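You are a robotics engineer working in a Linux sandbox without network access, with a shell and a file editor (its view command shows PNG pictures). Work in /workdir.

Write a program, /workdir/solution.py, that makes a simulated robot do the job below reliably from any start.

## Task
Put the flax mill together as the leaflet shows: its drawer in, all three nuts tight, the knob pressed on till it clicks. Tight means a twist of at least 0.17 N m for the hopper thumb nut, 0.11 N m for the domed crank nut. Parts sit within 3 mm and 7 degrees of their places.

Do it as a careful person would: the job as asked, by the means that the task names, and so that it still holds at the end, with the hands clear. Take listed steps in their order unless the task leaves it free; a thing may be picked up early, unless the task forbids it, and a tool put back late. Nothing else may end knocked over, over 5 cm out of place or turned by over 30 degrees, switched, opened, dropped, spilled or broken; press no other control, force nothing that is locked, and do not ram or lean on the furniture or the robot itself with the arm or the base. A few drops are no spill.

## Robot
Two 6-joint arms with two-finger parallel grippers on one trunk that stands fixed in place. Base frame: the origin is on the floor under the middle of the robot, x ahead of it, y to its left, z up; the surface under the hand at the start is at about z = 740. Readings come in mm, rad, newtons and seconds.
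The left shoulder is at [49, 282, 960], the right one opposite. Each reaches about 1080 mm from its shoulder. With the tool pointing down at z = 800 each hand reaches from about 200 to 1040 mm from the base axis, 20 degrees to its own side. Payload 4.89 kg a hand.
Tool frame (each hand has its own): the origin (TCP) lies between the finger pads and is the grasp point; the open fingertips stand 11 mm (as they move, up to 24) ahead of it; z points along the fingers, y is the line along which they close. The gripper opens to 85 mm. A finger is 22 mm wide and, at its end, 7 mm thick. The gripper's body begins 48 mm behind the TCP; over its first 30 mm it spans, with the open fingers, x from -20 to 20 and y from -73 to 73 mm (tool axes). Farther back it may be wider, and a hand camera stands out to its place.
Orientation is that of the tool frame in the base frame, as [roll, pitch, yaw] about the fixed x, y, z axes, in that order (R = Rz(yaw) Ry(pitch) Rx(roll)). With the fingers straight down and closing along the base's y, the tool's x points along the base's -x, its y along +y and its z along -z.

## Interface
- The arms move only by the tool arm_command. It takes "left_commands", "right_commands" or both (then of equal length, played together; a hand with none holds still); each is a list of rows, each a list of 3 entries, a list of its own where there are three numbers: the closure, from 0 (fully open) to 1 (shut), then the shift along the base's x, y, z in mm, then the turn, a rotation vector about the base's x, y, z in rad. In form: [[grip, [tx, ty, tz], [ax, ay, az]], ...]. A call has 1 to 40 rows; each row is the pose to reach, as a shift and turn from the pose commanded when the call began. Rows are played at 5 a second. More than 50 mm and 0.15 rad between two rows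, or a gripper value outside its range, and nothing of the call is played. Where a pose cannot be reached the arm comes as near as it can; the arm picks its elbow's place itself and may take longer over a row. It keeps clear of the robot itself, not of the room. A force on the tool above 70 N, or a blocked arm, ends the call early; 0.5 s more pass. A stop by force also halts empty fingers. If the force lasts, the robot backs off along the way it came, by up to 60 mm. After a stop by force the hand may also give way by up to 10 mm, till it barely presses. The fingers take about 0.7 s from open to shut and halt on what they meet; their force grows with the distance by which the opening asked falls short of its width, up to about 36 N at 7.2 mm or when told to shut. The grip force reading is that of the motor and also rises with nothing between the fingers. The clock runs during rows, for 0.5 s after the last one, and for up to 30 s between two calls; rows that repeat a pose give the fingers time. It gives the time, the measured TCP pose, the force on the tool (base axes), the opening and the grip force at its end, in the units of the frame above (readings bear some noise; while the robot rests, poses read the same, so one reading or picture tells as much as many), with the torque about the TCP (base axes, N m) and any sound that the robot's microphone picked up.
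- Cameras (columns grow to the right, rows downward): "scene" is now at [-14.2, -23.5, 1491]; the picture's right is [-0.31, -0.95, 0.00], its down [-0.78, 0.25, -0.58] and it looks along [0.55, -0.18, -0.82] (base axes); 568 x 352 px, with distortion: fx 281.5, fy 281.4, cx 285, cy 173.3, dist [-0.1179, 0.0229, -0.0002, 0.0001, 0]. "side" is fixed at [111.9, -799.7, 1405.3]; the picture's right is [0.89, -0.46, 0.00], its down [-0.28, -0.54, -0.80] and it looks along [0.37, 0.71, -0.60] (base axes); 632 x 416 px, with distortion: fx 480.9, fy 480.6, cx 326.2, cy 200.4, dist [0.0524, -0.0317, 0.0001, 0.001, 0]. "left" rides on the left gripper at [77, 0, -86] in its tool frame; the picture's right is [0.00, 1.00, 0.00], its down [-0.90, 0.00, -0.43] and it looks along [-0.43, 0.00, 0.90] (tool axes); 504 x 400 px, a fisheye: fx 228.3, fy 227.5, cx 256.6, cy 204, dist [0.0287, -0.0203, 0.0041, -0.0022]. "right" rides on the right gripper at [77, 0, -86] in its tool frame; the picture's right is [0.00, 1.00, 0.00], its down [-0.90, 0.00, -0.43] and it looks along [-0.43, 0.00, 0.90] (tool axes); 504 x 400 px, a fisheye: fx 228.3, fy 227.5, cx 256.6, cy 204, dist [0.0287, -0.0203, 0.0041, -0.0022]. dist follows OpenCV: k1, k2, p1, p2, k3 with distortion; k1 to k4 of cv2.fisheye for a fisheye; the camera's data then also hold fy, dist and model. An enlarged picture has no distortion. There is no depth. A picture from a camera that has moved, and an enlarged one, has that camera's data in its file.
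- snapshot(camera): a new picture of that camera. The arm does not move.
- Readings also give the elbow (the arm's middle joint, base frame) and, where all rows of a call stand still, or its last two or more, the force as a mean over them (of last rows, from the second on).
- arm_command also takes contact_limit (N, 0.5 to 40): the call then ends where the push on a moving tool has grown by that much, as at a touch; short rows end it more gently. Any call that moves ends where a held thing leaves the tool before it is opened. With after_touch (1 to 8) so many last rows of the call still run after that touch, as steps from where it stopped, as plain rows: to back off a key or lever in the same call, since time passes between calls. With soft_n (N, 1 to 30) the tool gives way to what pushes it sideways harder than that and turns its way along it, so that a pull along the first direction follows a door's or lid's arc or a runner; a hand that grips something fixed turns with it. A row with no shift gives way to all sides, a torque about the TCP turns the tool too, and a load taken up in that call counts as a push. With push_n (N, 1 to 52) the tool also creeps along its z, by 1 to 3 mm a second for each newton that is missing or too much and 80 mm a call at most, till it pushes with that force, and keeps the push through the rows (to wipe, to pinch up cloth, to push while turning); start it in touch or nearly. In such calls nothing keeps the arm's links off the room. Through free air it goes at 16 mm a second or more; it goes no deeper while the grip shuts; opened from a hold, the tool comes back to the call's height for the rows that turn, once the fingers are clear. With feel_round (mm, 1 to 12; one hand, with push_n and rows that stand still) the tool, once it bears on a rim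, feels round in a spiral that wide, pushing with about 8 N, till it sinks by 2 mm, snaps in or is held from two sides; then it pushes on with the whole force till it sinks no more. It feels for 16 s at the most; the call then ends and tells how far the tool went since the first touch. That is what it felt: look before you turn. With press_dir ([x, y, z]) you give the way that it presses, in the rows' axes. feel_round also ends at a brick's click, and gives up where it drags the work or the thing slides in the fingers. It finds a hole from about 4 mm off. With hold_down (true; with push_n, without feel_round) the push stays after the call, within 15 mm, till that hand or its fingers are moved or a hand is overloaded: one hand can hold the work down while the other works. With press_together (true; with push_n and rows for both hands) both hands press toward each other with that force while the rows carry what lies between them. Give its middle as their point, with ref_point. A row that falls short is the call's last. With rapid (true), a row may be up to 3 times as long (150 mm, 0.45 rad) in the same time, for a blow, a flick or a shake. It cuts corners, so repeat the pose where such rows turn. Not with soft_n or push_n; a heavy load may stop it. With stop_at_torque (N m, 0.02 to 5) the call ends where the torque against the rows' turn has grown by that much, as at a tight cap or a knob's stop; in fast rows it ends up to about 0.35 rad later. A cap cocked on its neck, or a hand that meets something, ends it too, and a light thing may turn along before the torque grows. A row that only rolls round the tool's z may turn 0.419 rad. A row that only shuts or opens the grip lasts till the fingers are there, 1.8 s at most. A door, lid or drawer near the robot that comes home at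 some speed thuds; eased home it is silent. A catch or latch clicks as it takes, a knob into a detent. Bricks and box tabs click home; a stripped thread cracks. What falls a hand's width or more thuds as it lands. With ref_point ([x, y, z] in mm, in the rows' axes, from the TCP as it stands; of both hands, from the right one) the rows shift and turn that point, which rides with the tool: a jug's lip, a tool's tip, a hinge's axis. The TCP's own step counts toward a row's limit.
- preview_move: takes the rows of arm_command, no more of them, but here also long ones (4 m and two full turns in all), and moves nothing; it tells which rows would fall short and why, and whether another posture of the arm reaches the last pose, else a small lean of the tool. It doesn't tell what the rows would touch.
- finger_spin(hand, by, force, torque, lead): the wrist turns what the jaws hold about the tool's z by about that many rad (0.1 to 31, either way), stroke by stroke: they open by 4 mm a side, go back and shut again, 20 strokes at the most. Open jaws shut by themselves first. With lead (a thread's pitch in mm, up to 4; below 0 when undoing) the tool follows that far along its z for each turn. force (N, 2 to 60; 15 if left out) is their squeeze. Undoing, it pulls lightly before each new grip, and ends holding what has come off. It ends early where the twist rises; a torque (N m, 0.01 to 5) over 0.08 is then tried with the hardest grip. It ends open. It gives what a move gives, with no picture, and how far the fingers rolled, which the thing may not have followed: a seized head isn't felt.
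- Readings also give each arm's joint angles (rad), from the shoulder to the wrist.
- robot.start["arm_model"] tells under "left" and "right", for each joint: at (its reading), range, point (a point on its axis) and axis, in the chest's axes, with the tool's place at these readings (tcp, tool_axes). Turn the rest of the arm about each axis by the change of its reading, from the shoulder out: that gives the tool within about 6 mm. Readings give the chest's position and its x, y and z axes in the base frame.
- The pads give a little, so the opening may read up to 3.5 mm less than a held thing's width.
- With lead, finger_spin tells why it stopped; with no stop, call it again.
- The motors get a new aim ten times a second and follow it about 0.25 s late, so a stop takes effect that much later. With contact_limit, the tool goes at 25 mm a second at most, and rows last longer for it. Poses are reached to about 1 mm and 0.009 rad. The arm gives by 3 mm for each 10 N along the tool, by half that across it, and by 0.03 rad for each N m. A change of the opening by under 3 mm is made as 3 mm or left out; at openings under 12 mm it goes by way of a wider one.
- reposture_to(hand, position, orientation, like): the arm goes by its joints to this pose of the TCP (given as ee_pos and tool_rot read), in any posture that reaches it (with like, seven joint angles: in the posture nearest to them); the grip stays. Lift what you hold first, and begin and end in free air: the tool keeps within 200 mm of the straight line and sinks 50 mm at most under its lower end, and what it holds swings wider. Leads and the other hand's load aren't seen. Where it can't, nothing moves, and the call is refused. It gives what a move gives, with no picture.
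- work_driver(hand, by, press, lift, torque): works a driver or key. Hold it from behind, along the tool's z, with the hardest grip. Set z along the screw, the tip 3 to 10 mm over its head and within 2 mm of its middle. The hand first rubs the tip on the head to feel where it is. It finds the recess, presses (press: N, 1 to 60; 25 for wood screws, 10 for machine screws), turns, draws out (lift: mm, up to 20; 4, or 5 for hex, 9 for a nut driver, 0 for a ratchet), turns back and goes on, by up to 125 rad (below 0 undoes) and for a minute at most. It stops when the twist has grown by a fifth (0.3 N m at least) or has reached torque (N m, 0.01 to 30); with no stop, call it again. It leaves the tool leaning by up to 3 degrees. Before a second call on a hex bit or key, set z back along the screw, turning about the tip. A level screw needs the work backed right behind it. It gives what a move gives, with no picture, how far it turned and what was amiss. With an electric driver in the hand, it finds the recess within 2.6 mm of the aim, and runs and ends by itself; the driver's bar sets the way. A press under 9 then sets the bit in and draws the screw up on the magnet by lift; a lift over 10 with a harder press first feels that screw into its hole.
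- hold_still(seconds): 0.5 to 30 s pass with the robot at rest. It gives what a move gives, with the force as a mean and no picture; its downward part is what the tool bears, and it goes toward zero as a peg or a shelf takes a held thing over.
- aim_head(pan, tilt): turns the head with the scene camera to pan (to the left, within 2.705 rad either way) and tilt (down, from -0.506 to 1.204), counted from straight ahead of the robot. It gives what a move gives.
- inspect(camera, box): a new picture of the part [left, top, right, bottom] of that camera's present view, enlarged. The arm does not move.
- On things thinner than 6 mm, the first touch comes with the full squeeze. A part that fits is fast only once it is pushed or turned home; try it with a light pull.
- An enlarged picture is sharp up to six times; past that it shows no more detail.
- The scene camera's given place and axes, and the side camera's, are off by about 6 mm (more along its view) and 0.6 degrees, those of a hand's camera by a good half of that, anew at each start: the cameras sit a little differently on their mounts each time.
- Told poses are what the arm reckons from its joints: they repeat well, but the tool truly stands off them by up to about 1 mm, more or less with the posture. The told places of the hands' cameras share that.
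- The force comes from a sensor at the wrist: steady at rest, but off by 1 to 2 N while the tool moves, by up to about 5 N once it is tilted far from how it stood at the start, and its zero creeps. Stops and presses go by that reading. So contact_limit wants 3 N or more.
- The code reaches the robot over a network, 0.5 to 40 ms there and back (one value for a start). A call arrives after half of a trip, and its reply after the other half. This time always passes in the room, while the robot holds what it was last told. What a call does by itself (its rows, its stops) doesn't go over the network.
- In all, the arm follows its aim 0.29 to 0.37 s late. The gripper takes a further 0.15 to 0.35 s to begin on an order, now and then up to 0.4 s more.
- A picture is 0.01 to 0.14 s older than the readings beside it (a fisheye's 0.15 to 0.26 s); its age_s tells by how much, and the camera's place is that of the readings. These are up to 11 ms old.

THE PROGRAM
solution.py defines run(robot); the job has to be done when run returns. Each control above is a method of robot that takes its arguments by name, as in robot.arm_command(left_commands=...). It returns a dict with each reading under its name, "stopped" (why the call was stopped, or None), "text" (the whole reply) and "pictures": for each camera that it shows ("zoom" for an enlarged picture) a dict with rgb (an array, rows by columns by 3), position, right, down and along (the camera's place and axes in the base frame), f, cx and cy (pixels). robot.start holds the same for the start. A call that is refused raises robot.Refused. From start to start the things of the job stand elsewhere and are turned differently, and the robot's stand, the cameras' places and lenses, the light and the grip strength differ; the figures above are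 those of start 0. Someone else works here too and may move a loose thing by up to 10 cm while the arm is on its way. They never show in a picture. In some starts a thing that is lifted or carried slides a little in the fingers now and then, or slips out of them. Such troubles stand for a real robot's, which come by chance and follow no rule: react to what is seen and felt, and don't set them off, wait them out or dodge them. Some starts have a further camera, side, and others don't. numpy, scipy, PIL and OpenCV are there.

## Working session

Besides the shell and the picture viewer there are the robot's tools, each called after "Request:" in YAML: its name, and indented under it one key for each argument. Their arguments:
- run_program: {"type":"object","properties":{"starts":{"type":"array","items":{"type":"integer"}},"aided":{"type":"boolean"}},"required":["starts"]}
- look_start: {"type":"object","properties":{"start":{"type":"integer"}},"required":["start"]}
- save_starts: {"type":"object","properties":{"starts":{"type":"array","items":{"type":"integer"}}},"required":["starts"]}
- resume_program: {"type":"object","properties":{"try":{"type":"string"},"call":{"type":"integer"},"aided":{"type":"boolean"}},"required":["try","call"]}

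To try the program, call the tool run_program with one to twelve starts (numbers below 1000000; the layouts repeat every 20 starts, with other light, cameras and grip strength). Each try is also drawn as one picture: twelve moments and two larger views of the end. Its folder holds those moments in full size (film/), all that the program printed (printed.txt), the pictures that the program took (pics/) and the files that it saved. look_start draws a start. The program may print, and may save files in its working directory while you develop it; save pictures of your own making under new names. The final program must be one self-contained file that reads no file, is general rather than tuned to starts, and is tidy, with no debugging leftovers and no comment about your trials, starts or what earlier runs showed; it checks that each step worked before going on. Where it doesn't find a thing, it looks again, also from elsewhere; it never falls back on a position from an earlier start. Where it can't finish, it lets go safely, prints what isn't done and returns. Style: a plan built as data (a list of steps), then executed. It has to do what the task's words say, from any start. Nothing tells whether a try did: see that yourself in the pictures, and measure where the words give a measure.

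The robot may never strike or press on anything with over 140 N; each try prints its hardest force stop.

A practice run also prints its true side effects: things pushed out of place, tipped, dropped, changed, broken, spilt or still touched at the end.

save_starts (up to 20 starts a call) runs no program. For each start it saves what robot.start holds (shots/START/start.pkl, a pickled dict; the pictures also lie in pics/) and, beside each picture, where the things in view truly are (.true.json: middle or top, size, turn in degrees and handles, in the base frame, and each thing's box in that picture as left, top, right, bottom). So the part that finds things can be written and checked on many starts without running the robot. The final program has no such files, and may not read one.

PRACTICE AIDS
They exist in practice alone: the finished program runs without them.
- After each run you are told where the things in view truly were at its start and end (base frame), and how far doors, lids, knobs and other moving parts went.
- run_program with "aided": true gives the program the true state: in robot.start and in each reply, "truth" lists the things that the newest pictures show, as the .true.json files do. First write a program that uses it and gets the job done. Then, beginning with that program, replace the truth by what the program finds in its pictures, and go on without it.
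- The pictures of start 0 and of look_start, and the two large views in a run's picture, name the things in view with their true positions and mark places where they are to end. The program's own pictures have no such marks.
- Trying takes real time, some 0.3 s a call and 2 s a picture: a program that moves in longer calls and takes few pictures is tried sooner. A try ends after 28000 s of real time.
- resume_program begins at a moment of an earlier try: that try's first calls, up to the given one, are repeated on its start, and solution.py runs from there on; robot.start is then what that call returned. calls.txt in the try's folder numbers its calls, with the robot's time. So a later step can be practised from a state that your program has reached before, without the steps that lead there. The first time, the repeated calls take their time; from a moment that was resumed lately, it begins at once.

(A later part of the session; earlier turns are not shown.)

```bash
cd /workdir && cat src/c_vision.py; cat dev/x_drop.py; cat dev/build.py
```

```text
# ---------------------------------------------------------------- seeing

# A colour is a region of (log red/green, log green/blue), counted from the table's: a line
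# between two ends, and how far from that line it may stray.
COLOURS = {
    'wood': ((0.15, 0.19), (0.26, 0.38), 0.05),
    'brass': ((0.15, 0.5), (0.3, 1.0), 0.1),
    'brown': ((0.2, 0.06), (0.42, 0.22), 0.05),
    'green': ((-0.12, 0.03), (-0.3, 0.11), 0.04),
    'steel': ((-0.02, -0.03), (0.03, 0.03), 0.05),
    'paper': ((0.0, 0.0), (0.07, 0.13), 0.06),
}
DIRECTIONS = 12


def chroma(colours):
    return -np.diff(colours, axis=-1)


def likeness(hues, colour):
    """From 0 to 1, how like a named colour the hues are."""
    a, b, stray = map(np.float32, COLOURS[colour])
    along = np.clip((hues - a) @ (b - a) / ((b - a) @ (b - a)), 0, 1)
    return np.exp(-0.5 * ((hues - a - along[..., None] * (b - a)) ** 2).sum(-1) / stray ** 2)


class Camera:
    """What is learnt of a hand's camera: how it truly sits on its mount, and its colour cast."""

    def __init__(self):
        self.mount, self.cast = np.eye(4), np.zeros(2, np.float32)


class View:
    """Enlarged pictures that a hand's camera took from one place, with what stood in its way."""

    def __init__(self, camera, pictures, hiders):
        first = pictures[0]
        axes = Rotation.from_matrix(np.stack([first['right'], first['down'], first['along']], 1))
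        self.camera, self.pictures, self.hiders = camera, pictures, hiders
        self.told = pose(first['position'], rot=axes.as_matrix())

    @property
    def frame(self):
        return self.told @ self.camera.mount

    @property
    def eye(self):
        return self.frame[:3, 3]

    def grain(self, point):
        """The size of a pixel at a point."""
        return max(apply(inv(self.frame), point)[2], 1.0) / np.median([p['f'] for p in self.pictures])

    def colours(self, points, step):
        """The log colours at a 2-D array of points about step apart, and which are in the pictures."""
        local = apply(inv(self.frame), points).astype(np.float32)
        rays = local[..., :2] / np.maximum(local[..., 2:], 1.0)
        total, weights = np.zeros(points.shape, np.float32), np.full(points.shape[:2], 1e-6, np.float32)
        for picture in self.pictures:
            size = np.float32(picture['rgb'].shape[1::-1])
            pixels = rays * np.float32(picture['f']) + np.float32([picture['cx'], picture['cy']])
            weight = np.clip(np.minimum(pixels, size - 1 - pixels).min(-1), 0, None) ** 2
            if weight.any():
                blur = max(1.0, round(step * picture['f'] / max(np.median(local[..., 2]), 1.0)) / 2)
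                logs = cv2.GaussianBlur(np.log(picture['rgb'].astype(np.float32) + 12), (0, 0), blur)
                seen = cv2.remap(logs, pixels, None, cv2.INTER_CUBIC, borderMode=cv2.BORDER_REPLICATE)
                total += seen * weight[..., None]
                weights += weight
        return total / weights[..., None], weights > 0.01

    def flattened(self, points, height):
        """Where points seem to lie on a level plane."""
        eye = self.eye
        return eye[:2] + (points[..., :2] - eye[:2]) * (eye[2] - height) / np.maximum(eye[2] - points[..., 2:], 20)

    def edges(self, shape, frame, others):
        """The points, tangents and solids of a shape's edges that nothing hides."""
        rows, owner = shape.edges(apply(inv(frame), self.eye))
        rows = carried(frame, rows)
        seen = visible(rows[:, 0], self.eye, [(shape, frame), *others, *self.hiders])
        return rows[seen, 0], rows[seen, 1], owner[seen]


class Chart:
    """A view drawn on a level plane, as from straight above: rows run along x, columns along y."""

    def __init__(self, view, low, high, height, step):
        self.view, self.low, self.height, self.step = view, np.array(low, float), height, step
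        x, y = np.meshgrid(*[np.arange(a, b + step, step) for a, b in zip(low, high)], indexing='ij')
        self.places = np.stack([x, y, 0 * x + height], -1)
        colours, covered = view.colours(self.places, step)
        self.known = cv2.erode(covered.astype(np.uint8), np.ones((7, 7))) > 0
        self.hues = chroma(colours) - view.camera.cast
        colours = cv2.GaussianBlur(colours, (0, 0), 0.7)
        dx, dy = cv2.Sobel(colours, -1, 0, 1) / 8, cv2.Sobel(colours, -1, 1, 0) / 8
        self.xx, self.xy, self.yy = [(a * b).sum(2) * self.known for a, b in ((dx, dx), (dx, dy), (dy, dy))]
        self.slope = np.sqrt(self.xx + self.yy)

    def cells(self, points):
        return np.round((self.view.flattened(points, self.height) - self.low) / self.step).astype(np.int32)

    def covered_by(self, bodies):
        """The cells in which (shape, pose) pairs show."""
        mask = np.zeros(self.known.shape, np.uint8)
        for shape, frame in bodies:
            for k in set(shape.owner):
                corners = self.cells(apply(frame, shape.points[shape.owner == k]))[:, ::-1]
                cv2.fillConvexPoly(mask, cv2.convexHull(corners), 1)
        return cv2.dilate(mask, np.ones((5, 5))) > 0

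    def evidence(self, colours):
        """For each colour and direction, how clearly each cell shows such an edge of that colour."""
        a = np.arange(DIRECTIONS, dtype=np.float32)[:, None, None] * np.float32(pi / DIRECTIONS)
        across = np.sqrt(abs(self.xx * np.cos(a) ** 2 + self.xy * np.sin(2 * a) + self.yy * np.sin(a) ** 2))
        sharp = np.maximum(across - np.roll(across, DIRECTIONS // 2, 0), 0)
        sharp /= cv2.dilate(self.slope, np.ones((5, 5))) + 0.025
        span = np.ones((2 * max(2, int(1.2 / self.step)) + 1,) * 2)
        return np.stack([sharp * (0.15 + 0.85 * cv2.dilate(likeness(self.hues, c), span)) for c in colours])


def scan(views, shape, frames, reach, step, others=(), taken=()):
    """The best score, from 0 to 1, and pose among the frames shifted level by up to reach.

    The others may hide the shape; what the taken ones cover in a picture is no evidence."""
    n = int(np.ceil(reach / step))
    shifts = np.arange(-n, n + 1) * step
    colours = sorted({s.colour for s in shape.solids})
    colour_of = np.array([colours.index(s.colour) for s in shape.solids])
    totals = np.zeros((len(frames), len(shifts), len(shifts)), np.float32)
    counts = np.zeros_like(totals)
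    height = apply(frames[0], shape.middle)[2]
    most = 0
    for view in views:
        edges = [view.edges(shape, frame, others) for frame in frames]
        points = np.vstack([e[0] for e in edges])
        if not len(points):
            continue
        corners = np.array([[-1, -1, 0], [1, 1, 0]])[:, None] * (n + 6) * step
        flat = view.flattened(points + corners, height)
        chart = Chart(view, flat[0].min(0), flat[1].max(0), height, step)
        usable = chart.known & ~chart.covered_by([*taken, *view.hiders] if taken else [])
        if not usable.any():
            continue
        evidence = chart.evidence(colours) * usable
        most = max(most, len(points) / len(frames))
        for total, count, (points, tangents, owner) in zip(totals, counts, edges):
            run = view.flattened(points + 0.1 * tangents, height) - view.flattened(points, height)
            way = np.round(np.arctan2(run[:, 0], -run[:, 1]) * DIRECTIONS / pi).astype(int) % DIRECTIONS
            cells = chart.cells(points[:, None] + np.outer(shifts, [1, 1, 0]))
            rows, columns = cells[:, :, None, 0], cells[:, None, :, 1]
            total += evidence[colour_of[owner, None, None], way[:, None, None], rows, columns].sum(0)
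            count += usable[rows, columns].sum(0)
    scores = totals / (np.maximum((counts + counts.mean(0)) / 2, 0.6 * most) + 0.1 * most + 3)
    k, i, j = np.unravel_index(scores.argmax(), scores.shape)
    return float(scores[k, i, j]), shift(shifts[i], shifts[j]) @ frames[k]


def nearest_edges(view, points, normals, reach, step):
    """How far along its normal each point lies from an edge in the picture, and how sure that is."""
    t = np.arange(-np.ceil(reach / step) - 1.5, np.ceil(reach / step) + 1.6, 0.5) * step
    colours, covered = view.colours(points[:, None] + t[:, None] * normals[:, None], step)
    slope, t = norm(colours[:, 2:] - colours[:, :-2], axis=2), t[2:-2]
    before, here, after = slope[:, :-2], slope[:, 1:-1], slope[:, 2:]
    merit = (here > before) * (here >= after) * here / (here + 0.04) * np.exp(-1.4 * (t / reach) ** 2)
    best = np.arange(len(points)), merit.argmax(1)
    a, b, c = before[best], here[best], after[best]
    offset = t[best[1]] + step * np.clip(0.25 * (a - c) / np.minimum(a - 2 * b + c, -1e-9), -0.5, 0.5)
    return offset, (merit[best] > 0) * covered.all(1) * np.clip((b - 0.008) / (b + 0.04), 0, 1)


def nudge(amounts):
    return shift(*amounts[:3]) @ turn(*amounts[3:])


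def refine(views, shape, frame, play, reaches, others=(), pivot=None, mount_play=np.zeros(6)):
    """The pose near a frame at which a shape's edges lie best on those in the pictures.

    The plays tell how far the shape, and the camera on its mount, may shift along and turn about
    their axes; the shape's are those of the pivot, if given. The camera is corrected in place."""
    pivot = frame if pivot is None else pivot
    offside = inv(pivot) @ frame
    stiffness = np.diag(1 / (np.r_[play, mount_play] + 1e-6) ** 2)
    moved = np.zeros(12)
    for reach in reaches:
        rows = []
        for view in views:
            points, tangents, owner = view.edges(shape, frame, others)
            if len(points):
                grain = view.grain(points.mean(0))
                normals = unit(np.cross(tangents, points - view.eye))
                offset, sure = nearest_edges(view, points, normals, max(reach, 2 * grain), grain)
                effects = []
                for origin, sign in ((pivot, 1), (view.frame, -1)):
                    n = sign * normals @ origin[:3, :3]
                    effects += [n, np.cross(apply(inv(origin), points), n)]
                spread = np.full(len(points), max(0.35 * reach, 0.8 * grain))
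                rows.append(np.column_stack(effects + [offset, sure * shape.trust[owner], spread]))
        if not rows:
            break
        effect, (offset, sure, spread) = np.vstack(rows)[:, :12], np.vstack(rows)[:, 12:].T
        change = np.zeros(12)
        for _ in range(6):
            weighted = effect.T * sure / (1 + ((offset - effect @ change) / spread) ** 2) ** 2 / (3 * spread) ** 2
            change = np.linalg.solve(weighted @ effect + stiffness, weighted @ offset - stiffness @ moved)
        moved += change
        pivot = pivot @ nudge(change[:6])
        frame = pivot @ offside
        if np.any(mount_play):
            views[0].camera.mount = views[0].camera.mount @ nudge(change[6:])
    return frame


def match(views, shape, frame, reach, swing, others=(), taken=(), finest=None, pivot=None):
    """The score and pose of a shape within a level reach of a frame, and a swing about its middle or a pivot."""
    grain = finest or max(0.25, 1.2 * min(v.grain(frame[:3, 3]) for v in views))
    step = max(grain, shape.radius / 35, reach / 45)
    swing = min(swing, shape.period / 2)
    while True:
        angle = min(1.6 * step / shape.radius, 0.15)
        n = int(swing / angle + 0.5)
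        frames = [turn_about(frame, a * angle, pivot or shape.middle) for a in range(-n, n + 1)]
        score, frame = scan(views, shape, frames, reach, step, others, taken)
        if step <= grain and reach <= 4 * step:
            return score, frame
        reach, swing, step = 1.5 * step, min(swing, 1.2 * angle), max(step / 2.5, grain)


def best_of(found):
    """The best of some (score, pose) pairs."""
    return max(found, key=lambda pair: pair[0], default=(0, None))


def calibrate(views, shape, frame):
    """Corrects the mount of the views' camera on a shape that stands on the table; gives its pose."""
    camera, terms, seeming = views[0].camera, [], []
    low = min(views, key=lambda v: v.eye[2])
    rise = max(range(-12, 13, 4), key=lambda z: match([low], shape, shift(z=z) @ frame, 18, 0.05, finest=1.0)[0])
    camera.mount = camera.mount @ shift(*-rise * low.frame[2, :3])
    for view in views:
        seeming.append(match([view], shape, frame, 18, 0.05, finest=1.0)[1])
        top = apply(frame, [0, 0, shape.high[2]]) - view.eye
        axes, level = view.frame[:3, :3], np.c_[np.eye(2), -top[:2] / top[2]]
        terms.append(np.c_[20 * np.eye(2), -4 * level @ axes, -0.008 * level @ np.cross(axes.T, top).T])
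    terms, offsets = np.vstack(terms), np.concatenate([(f - frame)[:2, 3] for f in seeming])
    answer = np.linalg.solve(terms.T @ terms + np.eye(8), terms.T @ offsets)
    camera.mount = camera.mount @ nudge(np.r_[4 * answer[2:5], 0.008 * answer[5:]])
    frame = pose(frame[:3, 3] + np.r_[20 * answer[:2], 0], rot=seeming[0][:3, :3])
    return refine(views, shape, frame, (5, 5, 0, 0, 0, 0.05), (2.5, 2, 1.5, 1.5, 1, 1, 0.8, 0.6, 0.5, 0.4),
                  mount_play=(4, 4, 5, 0.01, 0.01, 0.01))


class Survey:
    """Views of the table from high up: where it is bare, and where a thing may lie."""

    LOW, HIGH, STEP = np.array([120.0, -720.0]), np.array([1000.0, 720.0]), 3.0

    def __init__(self, views):
        self.views = views
        self.charts = [Chart(v, self.LOW, self.HIGH, TABLE, self.STEP) for v in views]
        for chart in self.charts:
            chart.known &= ~chart.covered_by(chart.view.hiders)
        plain = np.any([c.known & (likeness(c.hues, 'steel') > 0.8) & (c.slope < 0.03) for c in self.charts], axis=0)
        plain = cv2.morphologyEx(plain.astype(np.uint8), cv2.MORPH_OPEN, np.ones((5, 5)))
        _, labels, sizes, _ = cv2.connectedComponentsWithStats(plain, connectivity=4)
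        self.bare = labels == 1 + np.argmax(np.r_[sizes[1:, cv2.CC_STAT_AREA], 0])
        top = np.zeros(plain.shape, np.uint8)
        if self.bare.any():
            cv2.fillConvexPoly(top, cv2.convexHull(cv2.findNonZero(self.bare.astype(np.uint8))), 1)
        self.inland = cv2.distanceTransform(np.pad(top, 1), cv2.DIST_L2, 5)[1:-1, 1:-1] * self.STEP

    def from_edge(self, points):
        """How far inside the table's edge points lie."""
        cells = np.round((points[..., :2] - self.LOW) / self.STEP).astype(int)
        cells = np.clip(cells, 0, np.array(self.inland.shape) - 1)
        return self.inland[cells[..., 0], cells[..., 1]]

    def spots(self, shape, taken, most):
        """The likeliest places of a shape's middle, going by its colour alone."""
        colour, found = shape.solids[0].colour, []
        for chart in self.charts:
            cue = likeness(chart.hues, colour) * (chart.known & (self.inland > 6) & ~chart.covered_by(taken))
            if colour == 'steel':
                cue *= np.clip(chart.slope / 0.05 - 0.5, 0, 1)
            cue = cv2.GaussianBlur(cue.astype(np.float32), (0, 0), 0.55 * shape.radius / self.STEP)
            eye = chart.view.eye
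            for i, j in np.argwhere((cue == cv2.dilate(cue, np.ones((5, 5)))) & (cue > 0.06)):
                found.append((cue[i, j], eye + (chart.places[i, j] - eye) * (1 - shape.middle[2] / (eye[2] - TABLE))))
        spots = []
        for _, place in sorted(found, key=lambda f: -f[0]):
            if all(norm(place - other) > 8 + 0.3 * shape.radius for other in spots):
                spots.append(place)
        return spots[:most]

    def nearest(self, place):
        """The views that look down on a place steeply enough, or else the steepest."""
        slant = [norm((v.eye - place)[:2]) / (v.eye - place)[2] for v in self.views]
        return [v for v, s in zip(self.views, slant) if s <= max(0.65, min(slant))]

    def test(self, thing, place, taken):
        """The score and pose of a thing with its middle near a place."""
        found = []
        for shape, laid in thing.postures:
            reach, swing = 8 + 0.4 * max(shape.radius, shape.high[2] / 2), pi * (shape.radius > 40 or thing.fallen)
            frame = shift(*place[:2] - shape.middle[:2], TABLE)
            score, frame = match(self.nearest(place), shape, frame, reach, swing, taken=taken)
            found.append((score, frame @ laid))
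        return best_of(found)

import random


def _true_tilt(job, hand, thing):
    hand.look(thing.middle, 60)
    ts = _TRUTH.get(thing.kind)
    return min(ts[1], key=lambda t: norm(np.array(t['centre']) - thing.middle))['tilt']


def drop(job, name, state):
    thing = job.things[name]
    rnd = random.Random(int(job.body.frame[0, 3] * 100) + len(name) * 7 + ord(name[0]))
    if not state:
        hand = job.fetch(thing, job.body.middle, lambda hand, hold: 0)
        tool, place = job.first_reached(hand, job.free_spots(hand))
        pitch = rnd.uniform(0.5, 1.1) * rnd.choice((-1, 1))
        goal = hand.lifted(tool @ turn(y=pitch), TABLE + rnd.uniform(15, 70))
        if not hand.can_work_at(goal):
            goal = hand.lifted(tool @ turn(y=-pitch), TABLE + rnd.uniform(15, 70))
        job.travel(hand, job.above(hand, tool))
        job.travel(hand, job.above(hand, goal))
        hand.move(job.cleared(hand, goal))
        state.append(1)
        hand.open(hand.opening + 25)
        thing.frame, thing.fallen = None, True
        hand.move(job.above(hand, hand.aim), rest=3)
        raise Trouble('DROPPED ' + name)
    hand = job.fetch(thing, job.body.middle, lambda hand, hold: 0)
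    _print('RESULT', name, 'tilt', _true_tilt(job, hand, thing))
    job.put_down(hand)


PLAN = PLAN[:1] + [Step('drop ' + n, drop, (n, [])) for n in ('domed nut', 'thumb nut', 'bush', 'knob', 'collar', 'cover', 'ring', 'spindle', 'crank', 'hopper', 'drawer')]
ATTEMPTS = 5
_run0 = _run


def _run(robot):
    job = Job(robot)
    for k, step in enumerate(PLAN):
        for attempt in range(ATTEMPTS):
            try:
                if attempt:
                    job.start_afresh(thoroughly=attempt % 3 == 0)
                step.action(job, *step.details)
                break
            except (Trouble, robot.Refused) as trouble:
                _log('PRINT', trouble) if 'DROPPED' in str(trouble) else print(f'{step.what}: {trouble}.')
        else:
            _print('FAILED', step.what)
            job.let_go()
            lost = job.things[step.details[0]]
            if lost.frame is None:
                del job.things[step.details[0]]
"""build.py [final] [stop=K] [resume=RUN:K]"""
import sys,glob,pickle,zlib,base64
src=''.join(open(f).read() for f in sorted(glob.glob('/workdir/src/[a-z]_*.py')))
opt=dict(a.split('=') if '=' in a else (a,1) for a in sys.argv[1:])
if 'final' not in opt:
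    tail=open('/workdir/dev/tail.py').read()
    if 'stop' in opt: tail=tail.replace('STOP_AFTER = None','STOP_AFTER = '+opt['stop'])
    if 'resume' in opt:
        run,k=opt['resume'].split(':')
        d=pickle.loads(zlib.decompress(open(f'/workdir/runs/{run}/rec.pkl','rb').read()))
        s=dict(d['states'][int(k)],start=d['start'])
        tail=tail.replace('RESUME = None','RESUME = %r'%base64.b64encode(zlib.compress(pickle.dumps(s))).decode())
        print('resume',run,'call',s['call'])
    if 'extra' in opt: tail+=open('/workdir/dev/'+opt['extra']).read()
    src+=tail
compile(src,'solution.py','exec')
open('/workdir/solution.py','w').write(src)
```

```bash
cd /workdir && cat dev/tail.py dev/rec.py dev/ed.py dev/lg.py dev/ex.py dev/g5.py; ls runs
```

```text
# ================================================================ DEV TAIL
import pickle, time, base64, zlib, traceback, sys, faulthandler, resource
_LOGF = open('log.txt', 'w')
faulthandler.enable(_LOGF)
np.set_printoptions(precision=1, suppress=True, linewidth=200)
RESUME = None
STOP_AFTER = None
_NAME = {'mill body': 'body', 'meal drawer': 'drawer', 'burr ring': 'ring', 'burr spindle': 'spindle', 'mill hopper': 'hopper', 'flanged bush': 'bush', 'hopper cover': 'cover', 'spacer collar': 'collar', 'mill crank': 'crank', 'hopper thumb nut': 'thumb nut', 'domed crank nut': 'domed nut', 'crank knob': 'knob', 'leaflet': 'leaflet'}
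_OFF = {'crank': shift(-35.3), 'drawer': shift(y=-32), 'leaflet': turn(z=pi / 2) @ shift(-96.5)}
_LOG, _CALLS, _JOB, _TRUTH = [], [], [], {}


def _log(*a):
    _LOGF.write(' '.join(str(x) for x in a) + '\n')
    _LOGF.flush()


def _fmt(F):
    return 'None' if F is None else '%s y%.1f t%.1f' % (F[:3, 3], np.degrees(yaw_of(F)), np.degrees(tilt_of(F)))


def _state(job, full=False):
    names = {id(t): n for n, t in job.things.items()}
    s = {'things': {n: {k: v for k, v in vars(t).items()} for n, t in job.things.items()}, 'hands': []}
    for h in job.hands:
        d = {k: v for k, v in vars(h).items() if k not in ('robot', 'lens', 'camera', 'load', 'text', 'arm')}
        d.update(_load=names.get(id(h.load)), _cam=dict(vars(h.camera)))
        s['hands'].append(d)
    s['job'] = {k: v for k, v in vars(job).items() if k not in ('hands', 'things', 'leaflet', 'body', 'survey', 'robot', 'refusal', 'drawer', 'crank', 'knob', 'turner')}
    s['turner'] = job.turner and job.turner.side
    if full and job.survey is not None:
        s['inland'] = np.minimum(job.survey.inland, 255).astype(np.uint8)
    return pickle.loads(pickle.dumps(s))


def _restore(job, s, readings=False):
    for n, d in s['things'].items():
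        vars(job.things[n]).update(d)
    for h, d in zip(job.hands, s['hands']):
        vars(h).update({k: v for k, v in d.items() if k[0] != '_' and (readings or k not in ('tool', 'opening', 'force', 'torque'))})
        h.load = job.things.get(d['_load'])
        vars(h.camera).update(d['_cam'])
    vars(job).update(s['job'])
    job.turner = next((h for h in job.hands if h.side == s.get('turner')), None)
    if 'inland' in s:
        job.survey = Survey.__new__(Survey)
        job.survey.inland = s['inland'].astype(float)


def _vs(thing):
    if thing.frame is None:
        return thing.kind + ' None'
    out = '%s %s' % (thing.kind, _fmt(thing.frame))
    ts = _TRUTH.get(thing.kind)
    if ts:
        Fs = [(pose(t['centre'][:2] + [t['foot_top_z'][0]], np.radians(t['yaw'])) @ _OFF.get(thing.kind, np.eye(4)), t) for t in ts[1]]
        F, t = min(Fs, key=lambda f: apart(f[0], thing.frame))
        per = thing.shape.period
        out += ' ERR %s y%.1f tt%s%s' % ((thing.frame - F)[:3, 3], np.degrees(wrap(yaw_of(thing.frame) - yaw_of(F), per)) if per else 0, t.get('tilt'), '' if ts[0] == _REC[0].n else ' (old)')
    return out


def _truehold(h):
    ts = h.load and _TRUTH.get(h.load.kind)
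    if not ts:
        return ''
    t = min(ts[1], key=lambda t: norm(np.array(t['centre']) - h.tool[:3, 3]))
    return 'HOLD %s' % apply(inv(h.tool), t['centre'])


class _Recorder:
    def __init__(s, robot, first):
        s._r, s.start, s.Refused, s.n, s.cpu = robot, robot.start, robot.Refused, first, time.process_time()
        s.clock = robot.start['clock']

    def __getattr__(s, name):
        def call(**kw):
            s.n += 1
            where = '>'.join(f.name for f in traceback.extract_stack()[:-1] if f.name not in ('call', 'run', 'w', 'play', '<module>', '<listcomp>', '<genexpr>', 'pictures', 'act', 'carry_out', 'move', 'look', 'use', 'fetch', 'put_on', 'start_drawer', 'get_bearings') and f.filename == _FILE)
            state = _state(_JOB[0]) if name == 'inspect' else None
            cpu = time.process_time() - s.cpu
            try:
                r = getattr(s._r, name)(**kw)
            except s.Refused as e:
                _log('#%d' % s.n, where, 'REFUSED', e)
                s.n -= 1
                raise
            s.cpu = time.process_time()
            s.clock = r.get('clock', s.clock)
            light = {k: v for k, v in r.items() if k not in ('pictures', 'text', 'arm_model')}
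            light['pictures'] = {c: {k: v for k, v in p.items() if k != 'rgb'} for c, p in (r.get('pictures') or {}).items()}
            _CALLS.append((s.n, name, where, kw, light, state))
            t = r.get('truth') or []
            t = t.get('things', t) if isinstance(t, dict) else t
            if name == 'inspect':
                for k in set(x['name'] for x in t if x['name'] in _NAME):
                    _TRUTH[_NAME[k]] = (s.n, [x for x in t if x['name'] == k])
            line = '#%d t%.0f%s %s' % (s.n, s.clock, ' cpu%.0f' % cpu if cpu > 3 else '', where)
            if name == 'preview_move':
                if 'short' in r['text']:
                    _log(line, r['text'][:150])
                return r
            if name == 'inspect':
                _log(line, 'PIC', kw['camera'][0], kw['box'])
                return r
            for side in ('left', 'right'):
                if side + '_commands' in kw or kw.get('hand') == side:
                    T = pose(r[side + '_ee_pos'], rot=Rotation.from_euler('xyz', r[side + '_tool_rot']).as_matrix())
                    line += ' %s%d %s y%.0f o%.1f F%s T%s' % (side[0].upper(), len(kw.get(side + '_commands', [])), T[:3, 3], np.degrees(yaw_of(T)), r[side + '_opening'], np.array(r[side + '_ft_force']), np.array2string(np.array(r[side + '_torque']), precision=2))
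            line += ''.join(' %s=%s' % (k[:7], v) for k, v in kw.items() if not k.endswith('_commands'))
            extra = [l for l in r['text'].split('\n') if l and not l.startswith(('left_', 'right_', 'chest', 'head ', 'clock', 'truth', 'left joints allow', 'right joints allow'))]
            _log(line, ' | '.join(extra).replace(' hand)', ')').replace('stopped in row', 'STOP').replace('the force on the tool changed by as much as was asked', 'TOUCH').replace("; the commanded pose now lies on the row's line, as far along as the tool got", '')[:260])
            return r
        return call


_REC, _FILE = [], _log.__code__.co_filename


def _after(cls, name, what):
    if not hasattr(cls, name):
        return
    f = getattr(cls, name)

    def w(self, *a, **k):
        r = f(self, *a, **k)
        _log('   =', name, what(self, r, *a))
        return r
    setattr(cls, name, w)


def _scored(name):
    f = globals()[name]

    def w(*a, **k):
        r = f(*a, **k)
        if len(a[0]) == 1 and len(a[0][0].pictures) == 1:
            _log('     ', name, next((n for n, s in SHAPES.items() if s is a[1]), 'mill'), '%.2f' % r[0], 'moved', (r[1] - a[2])[:3, 3])
        return r
    globals()[name] = w


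_scored('match')
_after(Bench, 'find_mill', lambda s, r, *a: '%s MB %d' % (r, resource.getrusage(resource.RUSAGE_SELF).ru_maxrss // 1024))
_after(Bench, 'sight', lambda s, r, h, t, *a: '%s %s' % (r, _vs(t)))
_after(Bench, 'sight_mill', lambda s, r, *a: _vs(s.body))
_after(Bench, 'sight_load', lambda s, r, h, *a: 'slid %s %s %s' % (np.round(r, 1) if r is not None else r, _vs(h.load), _truehold(h)))
_after(Bench, 'pick', lambda s, r, h, t, *a: '%s score %.2f %s %s' % (r, h.pictured_score, _vs(t), _truehold(h)))
_after(Bench, 'set_up_camera', lambda s, r, h: '%s mount %s %s %s' % (np.round(100 * r), h.camera.mount[:3, 3], Rotation.from_matrix(h.camera.mount[:3, :3]).as_rotvec(degrees=True), _vs(s.body)))
_after(Bench, 'look_round', lambda s, r, *a: '\n' + '\n'.join('        ' + _vs(t) for t in s.things.values()))
_after(Bench, 'examine', lambda s, r, t: '%s %s' % ([round(f[0], 2) for f in r], _vs(t)))
_after(Job, 'is_seated', lambda s, r, h, t, *a: '%s %s' % (r, _vs(t)))
_after(Job, 'inspect_host', lambda s, r, h, host, *a: _vs(host))


class _Stop(BaseException):
    pass


_run, _Job, _print = run, Job, print


def print(*a):
    _log('PRINT', *a)
    if not str(a[0]).startswith('Done'):
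        _print('#%d' % _REC[0].n, *a)


def run(robot):
    global PLAN
    resume = pickle.loads(zlib.decompress(base64.b64decode(RESUME))) if RESUME else None
    rec = _Recorder(robot, resume['call'] if resume else 0)
    _REC.append(rec)
    if resume:
        rec.start = dict(resume['start'], **{k: v for k, v in robot.start.items() if k not in ('pictures', 'arm_model')})
    start = {k: v for k, v in rec.start.items() if k != 'pictures'}
    start['pictures'] = {c: dict(p, rgb=np.zeros(p['rgb'].shape, np.uint8)) for c, p in rec.start['pictures'].items() if c in ('left', 'right')}
    init, states, last = Job.__init__, {}, [None]

    def w(self, r):
        init(self, r)
        _JOB.append(self)
        if resume:
            _restore(self, resume['state'])
    Job.__init__ = w

    def wrapped(k, step):
        def act(job, *a):
            if k not in states:
                states[k] = {'call': rec.n, 'state': _state(job, True), 'step': k}
            if STOP_AFTER is not None and k > STOP_AFTER:
                raise _Stop()
            _log('STEP', k, step.what)
            last[0] = k
            return step.action(job, *a)
        return Step(**dict(vars(step), action=act))
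    first = resume['step'] if resume else 0
    PLAN = [wrapped(k, s) if k >= first else Step(**dict(vars(s), action=lambda *a: None)) for k, s in enumerate(PLAN)]
    try:
        _run(rec)
    except _Stop:
        pass
    except Exception:
        _log(traceback.format_exc())
        _print(traceback.format_exc()[-700:])
    finally:
        _print('last step', last[0], 'calls', rec.n, 'clock', rec.clock, 'MB', resource.getrusage(resource.RUSAGE_SELF).ru_maxrss // 1024)
        open('rec.pkl', 'wb').write(zlib.compress(pickle.dumps({'calls': _CALLS, 'states': states, 'start': start})))
from off import *
import zlib,os
from PIL import Image
class FakeRobot:
    Refused=Exception
    def __init__(s,start): s.start=dict(start,text=start.get('text',''))
class Rec:
    def __init__(s,run):
        s.dir='/workdir/runs/'+run; d=pickle.loads(zlib.decompress(open(s.dir+'/rec.pkl','rb').read()))
        s.calls={c[0]:c for c in d['calls']}; s.states=d['states']; s.start=d['start']
        s.files=dict(zip(s.pics()[::-1],sorted(glob.glob(s.dir+'/pics/*_zoom.png'),key=lambda f:-int(os.path.basename(f).split('_')[0]))))
    def job(s,n):
        st=s.calls[n][5]; job=Job(FakeRobot(s.start))
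        for k,d in st['things'].items(): vars(job.things[k]).update(pickle.loads(pickle.dumps(d)))
        for h,d in zip(job.hands,st['hands']):
            vars(h).update({k:v for k,v in d.items() if k[0]!='_'}); h.load=job.things.get(d['_load']); vars(h.camera).update(pickle.loads(pickle.dumps(d['_cam'])))
        vars(job).update(st["job"]); job.turner=next((h for h in job.hands if h.side==st.get("turner")),None)
        return job
    def pic(s,n):
        return dict(s.calls[n][4]['pictures']['zoom'],rgb=np.array(Image.open(s.files[n]).convert('RGB')))
    def view(s,*ns,with_load=True,camera=None):
        job=s.job(ns[0]); hand=job.hands[s.calls[ns[0]][3]['camera']=='right']
        hid=hand.bodies(hand.tool)
        v=View(camera or hand.camera,[s.pic(n) for n in ns],hid[:1]+hid[2:]*with_load); v.job=job; v.hand=hand; v.n=ns[0]
        return v
    def truth(s,n,kind,near=None):
        t=s.calls[n][4].get('truth') or []; t=t.get('things',t) if isinstance(t,dict) else t
        Fs=[tframe(x)[1] for x in t if NAME.get(x['name'])==kind]
        if not Fs: return None
        return min(Fs,key=lambda F:apart(F,near)) if near is not None else Fs[0]
    def pics(s,word=''): return [n for n,c in s.calls.items() if c[1]=='inspect' and word in c[2]]
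def fmt(F): return '%s y%.1f t%.1f'%(np.round(F[:3,3],1),np.degrees(yaw_of(F)),np.degrees(tilt_of(F)))
def label(im,t): cv2.putText(im,str(t),(4,16),0,0.55,(0,255,255),1,cv2.LINE_AA); return im
A,B,C,D,E,F=[f'/workdir/src/{x}.py' for x in ('a_geometry','b_parts','c_vision','d_hand','e_bench','f_job')]
T='/workdir/dev/tail.py'
def sub(f,a,b):
    s=open(f).read(); assert s.count(a)==1,(f,a[:60],s.count(a)); open(f,'w').write(s.replace(a,b))
def cut(f,a,z,b):
    """replace from a up to (not including) z"""
    s=open(f).read(); assert s.count(a)==1,(f,a[:60],s.count(a)); i=s.index(a); j=s.index(z,i+1); open(f,'w').write(s[:i]+b+s[j:])
"""lg.py RUN [from] [to]  compact log"""
import sys,re
run=sys.argv[1]; a=int(sys.argv[2]) if len(sys.argv)>2 else 0; b=int(sys.argv[3]) if len(sys.argv)>3 else 9999
n=0
for l in open(f'/workdir/runs/{run}/log.txt'):
    m=re.match(r'#(\d+)',l)
    if m: n=int(m.group(1))
    if a<=n<=b:
        l=re.sub(r' ?(left|right) joints allow a turn about the tool.s z of: \[.*?\]','',l.rstrip())
        l=re.sub(r'\[ +','[',l); l=re.sub(r' +\]',']',l); l=re.sub(r'(?<=\S) +',' ',l)
        if 'T' not in sys.argv[4:]: l=re.sub(r' T\[.*?\]','',l)
        if 'PIC' in l: l=l[:l.index('PIC')+5]
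        print(l[:200])
"""ex.py RUN from to : only results of looks and troubles"""
import sys,re
run=sys.argv[1]; a=int(sys.argv[2]); b=int(sys.argv[3]); n=0
for l in open(f'/workdir/runs/{run}/log.txt'):
    m=re.match(r'#(\d+)',l)
    if m: n=int(m.group(1))
    if a<=n<=b and (l.startswith(('PRINT','   = examine','   = pick','   = sight ','   = is_seated')) or 'grab>open' in l or len(sys.argv)>4 and l.startswith('        '+sys.argv[4])):
        l=re.sub(r'np.float64\((.*?)\)',r'\1',l.rstrip()); l=re.sub(r' F\[.*','',l); l=re.sub(r'\[ +','[',l); l=re.sub(r'(?<=\S) +',' ',l); l=re.sub(r'^#.*grab>open','grab',l)
        print(n,l.strip()[:170])
"""examine again on recorded pairs of pictures"""
from rec import *
ims=[]
for run in sys.argv[1:]:
  for d in sorted(glob.glob('/workdir/runs/'+run+'*')):
    r=Rec(os.path.basename(d)); ns=[n for n in r.pics('examine')]
    for a,b in zip(ns[::2],ns[1::2]):
        vs=[r.view(a),r.view(b)]; job=vs[0].job; ray=vs[0].pictures[0]
        def off(t):
            q=apply(inv(vs[0].frame),t.middle); return norm(q[:2]/q[2]*ray['f']+[ray['cx'],ray['cy']]-np.array(ray['rgb'].shape[1::-1])/2) if q[2]>0 else 1e9
        t=min([t for t in job.loose() if t.frame is not None],key=off)
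        if not t.fallen: continue
        tr=[x for x in r.calls[a][4]['truth'] if NAME.get(x['name'])==t.kind]
        tr=min(tr,key=lambda x:norm(x['centre']-t.middle)) if tr else None
        it=iter(vs); job.use=lambda h:h; job.travel=lambda *a,**k:None; job.vantage=lambda *a:None
        for h in job.hands: h.look=lambda *a,**k:next(it)
        try: f=job.examine(t)
        except Trouble as e: print(d[-8:],a,e,tr and tr['tilt']); continue
        print(d[-11:],a,t.kind,[round(x[0],2) for x in f],'tilt %.0f'%np.degrees(tilt_of(t.frame)),'true',tr and (tr['tilt'],(t.middle-tr['centre']).round(1)))
        if tr and 20<tr['tilt']<160 or tr and abs(np.degrees(tilt_of(t.frame))-tr['tilt'])>20:
            ims.append(label(cv2.resize(overlay(vs[0],[(t.shape,t.frame)],S=1.0),(300,300),interpolation=cv2.INTER_AREA),'%s %d'%(d[-2:],a)))
if ims: sheet(ims[:20],'/workdir/pics/g5.png',5)
002_start1
003_start1
004_start3
005_start3
006_start3
007_start3
008_start3
009_start3
010_start3
011_start3
012_start3
013_start3
014_start3
015_start3
016_start3
017_start0
017_start10
017_start13
017_start17
017_start19
017_start7
018_start1
018_start3
018_start5
019_start1
020_start0
020_start13
020_start17
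020_start19
020_start2
020_start4
020_start5
020_start7
020_start8
020_start9
021_start5
022_start3
023_start3
024_start5
024_start7
025_start7
026_start7
027_start19
027_start20
027_start21
027_start22
027_start24
027_start25
027_start26
027_start28
027_start30
027_start9
028_start7
029_start11
029_start12
029_start13
029_start3
```

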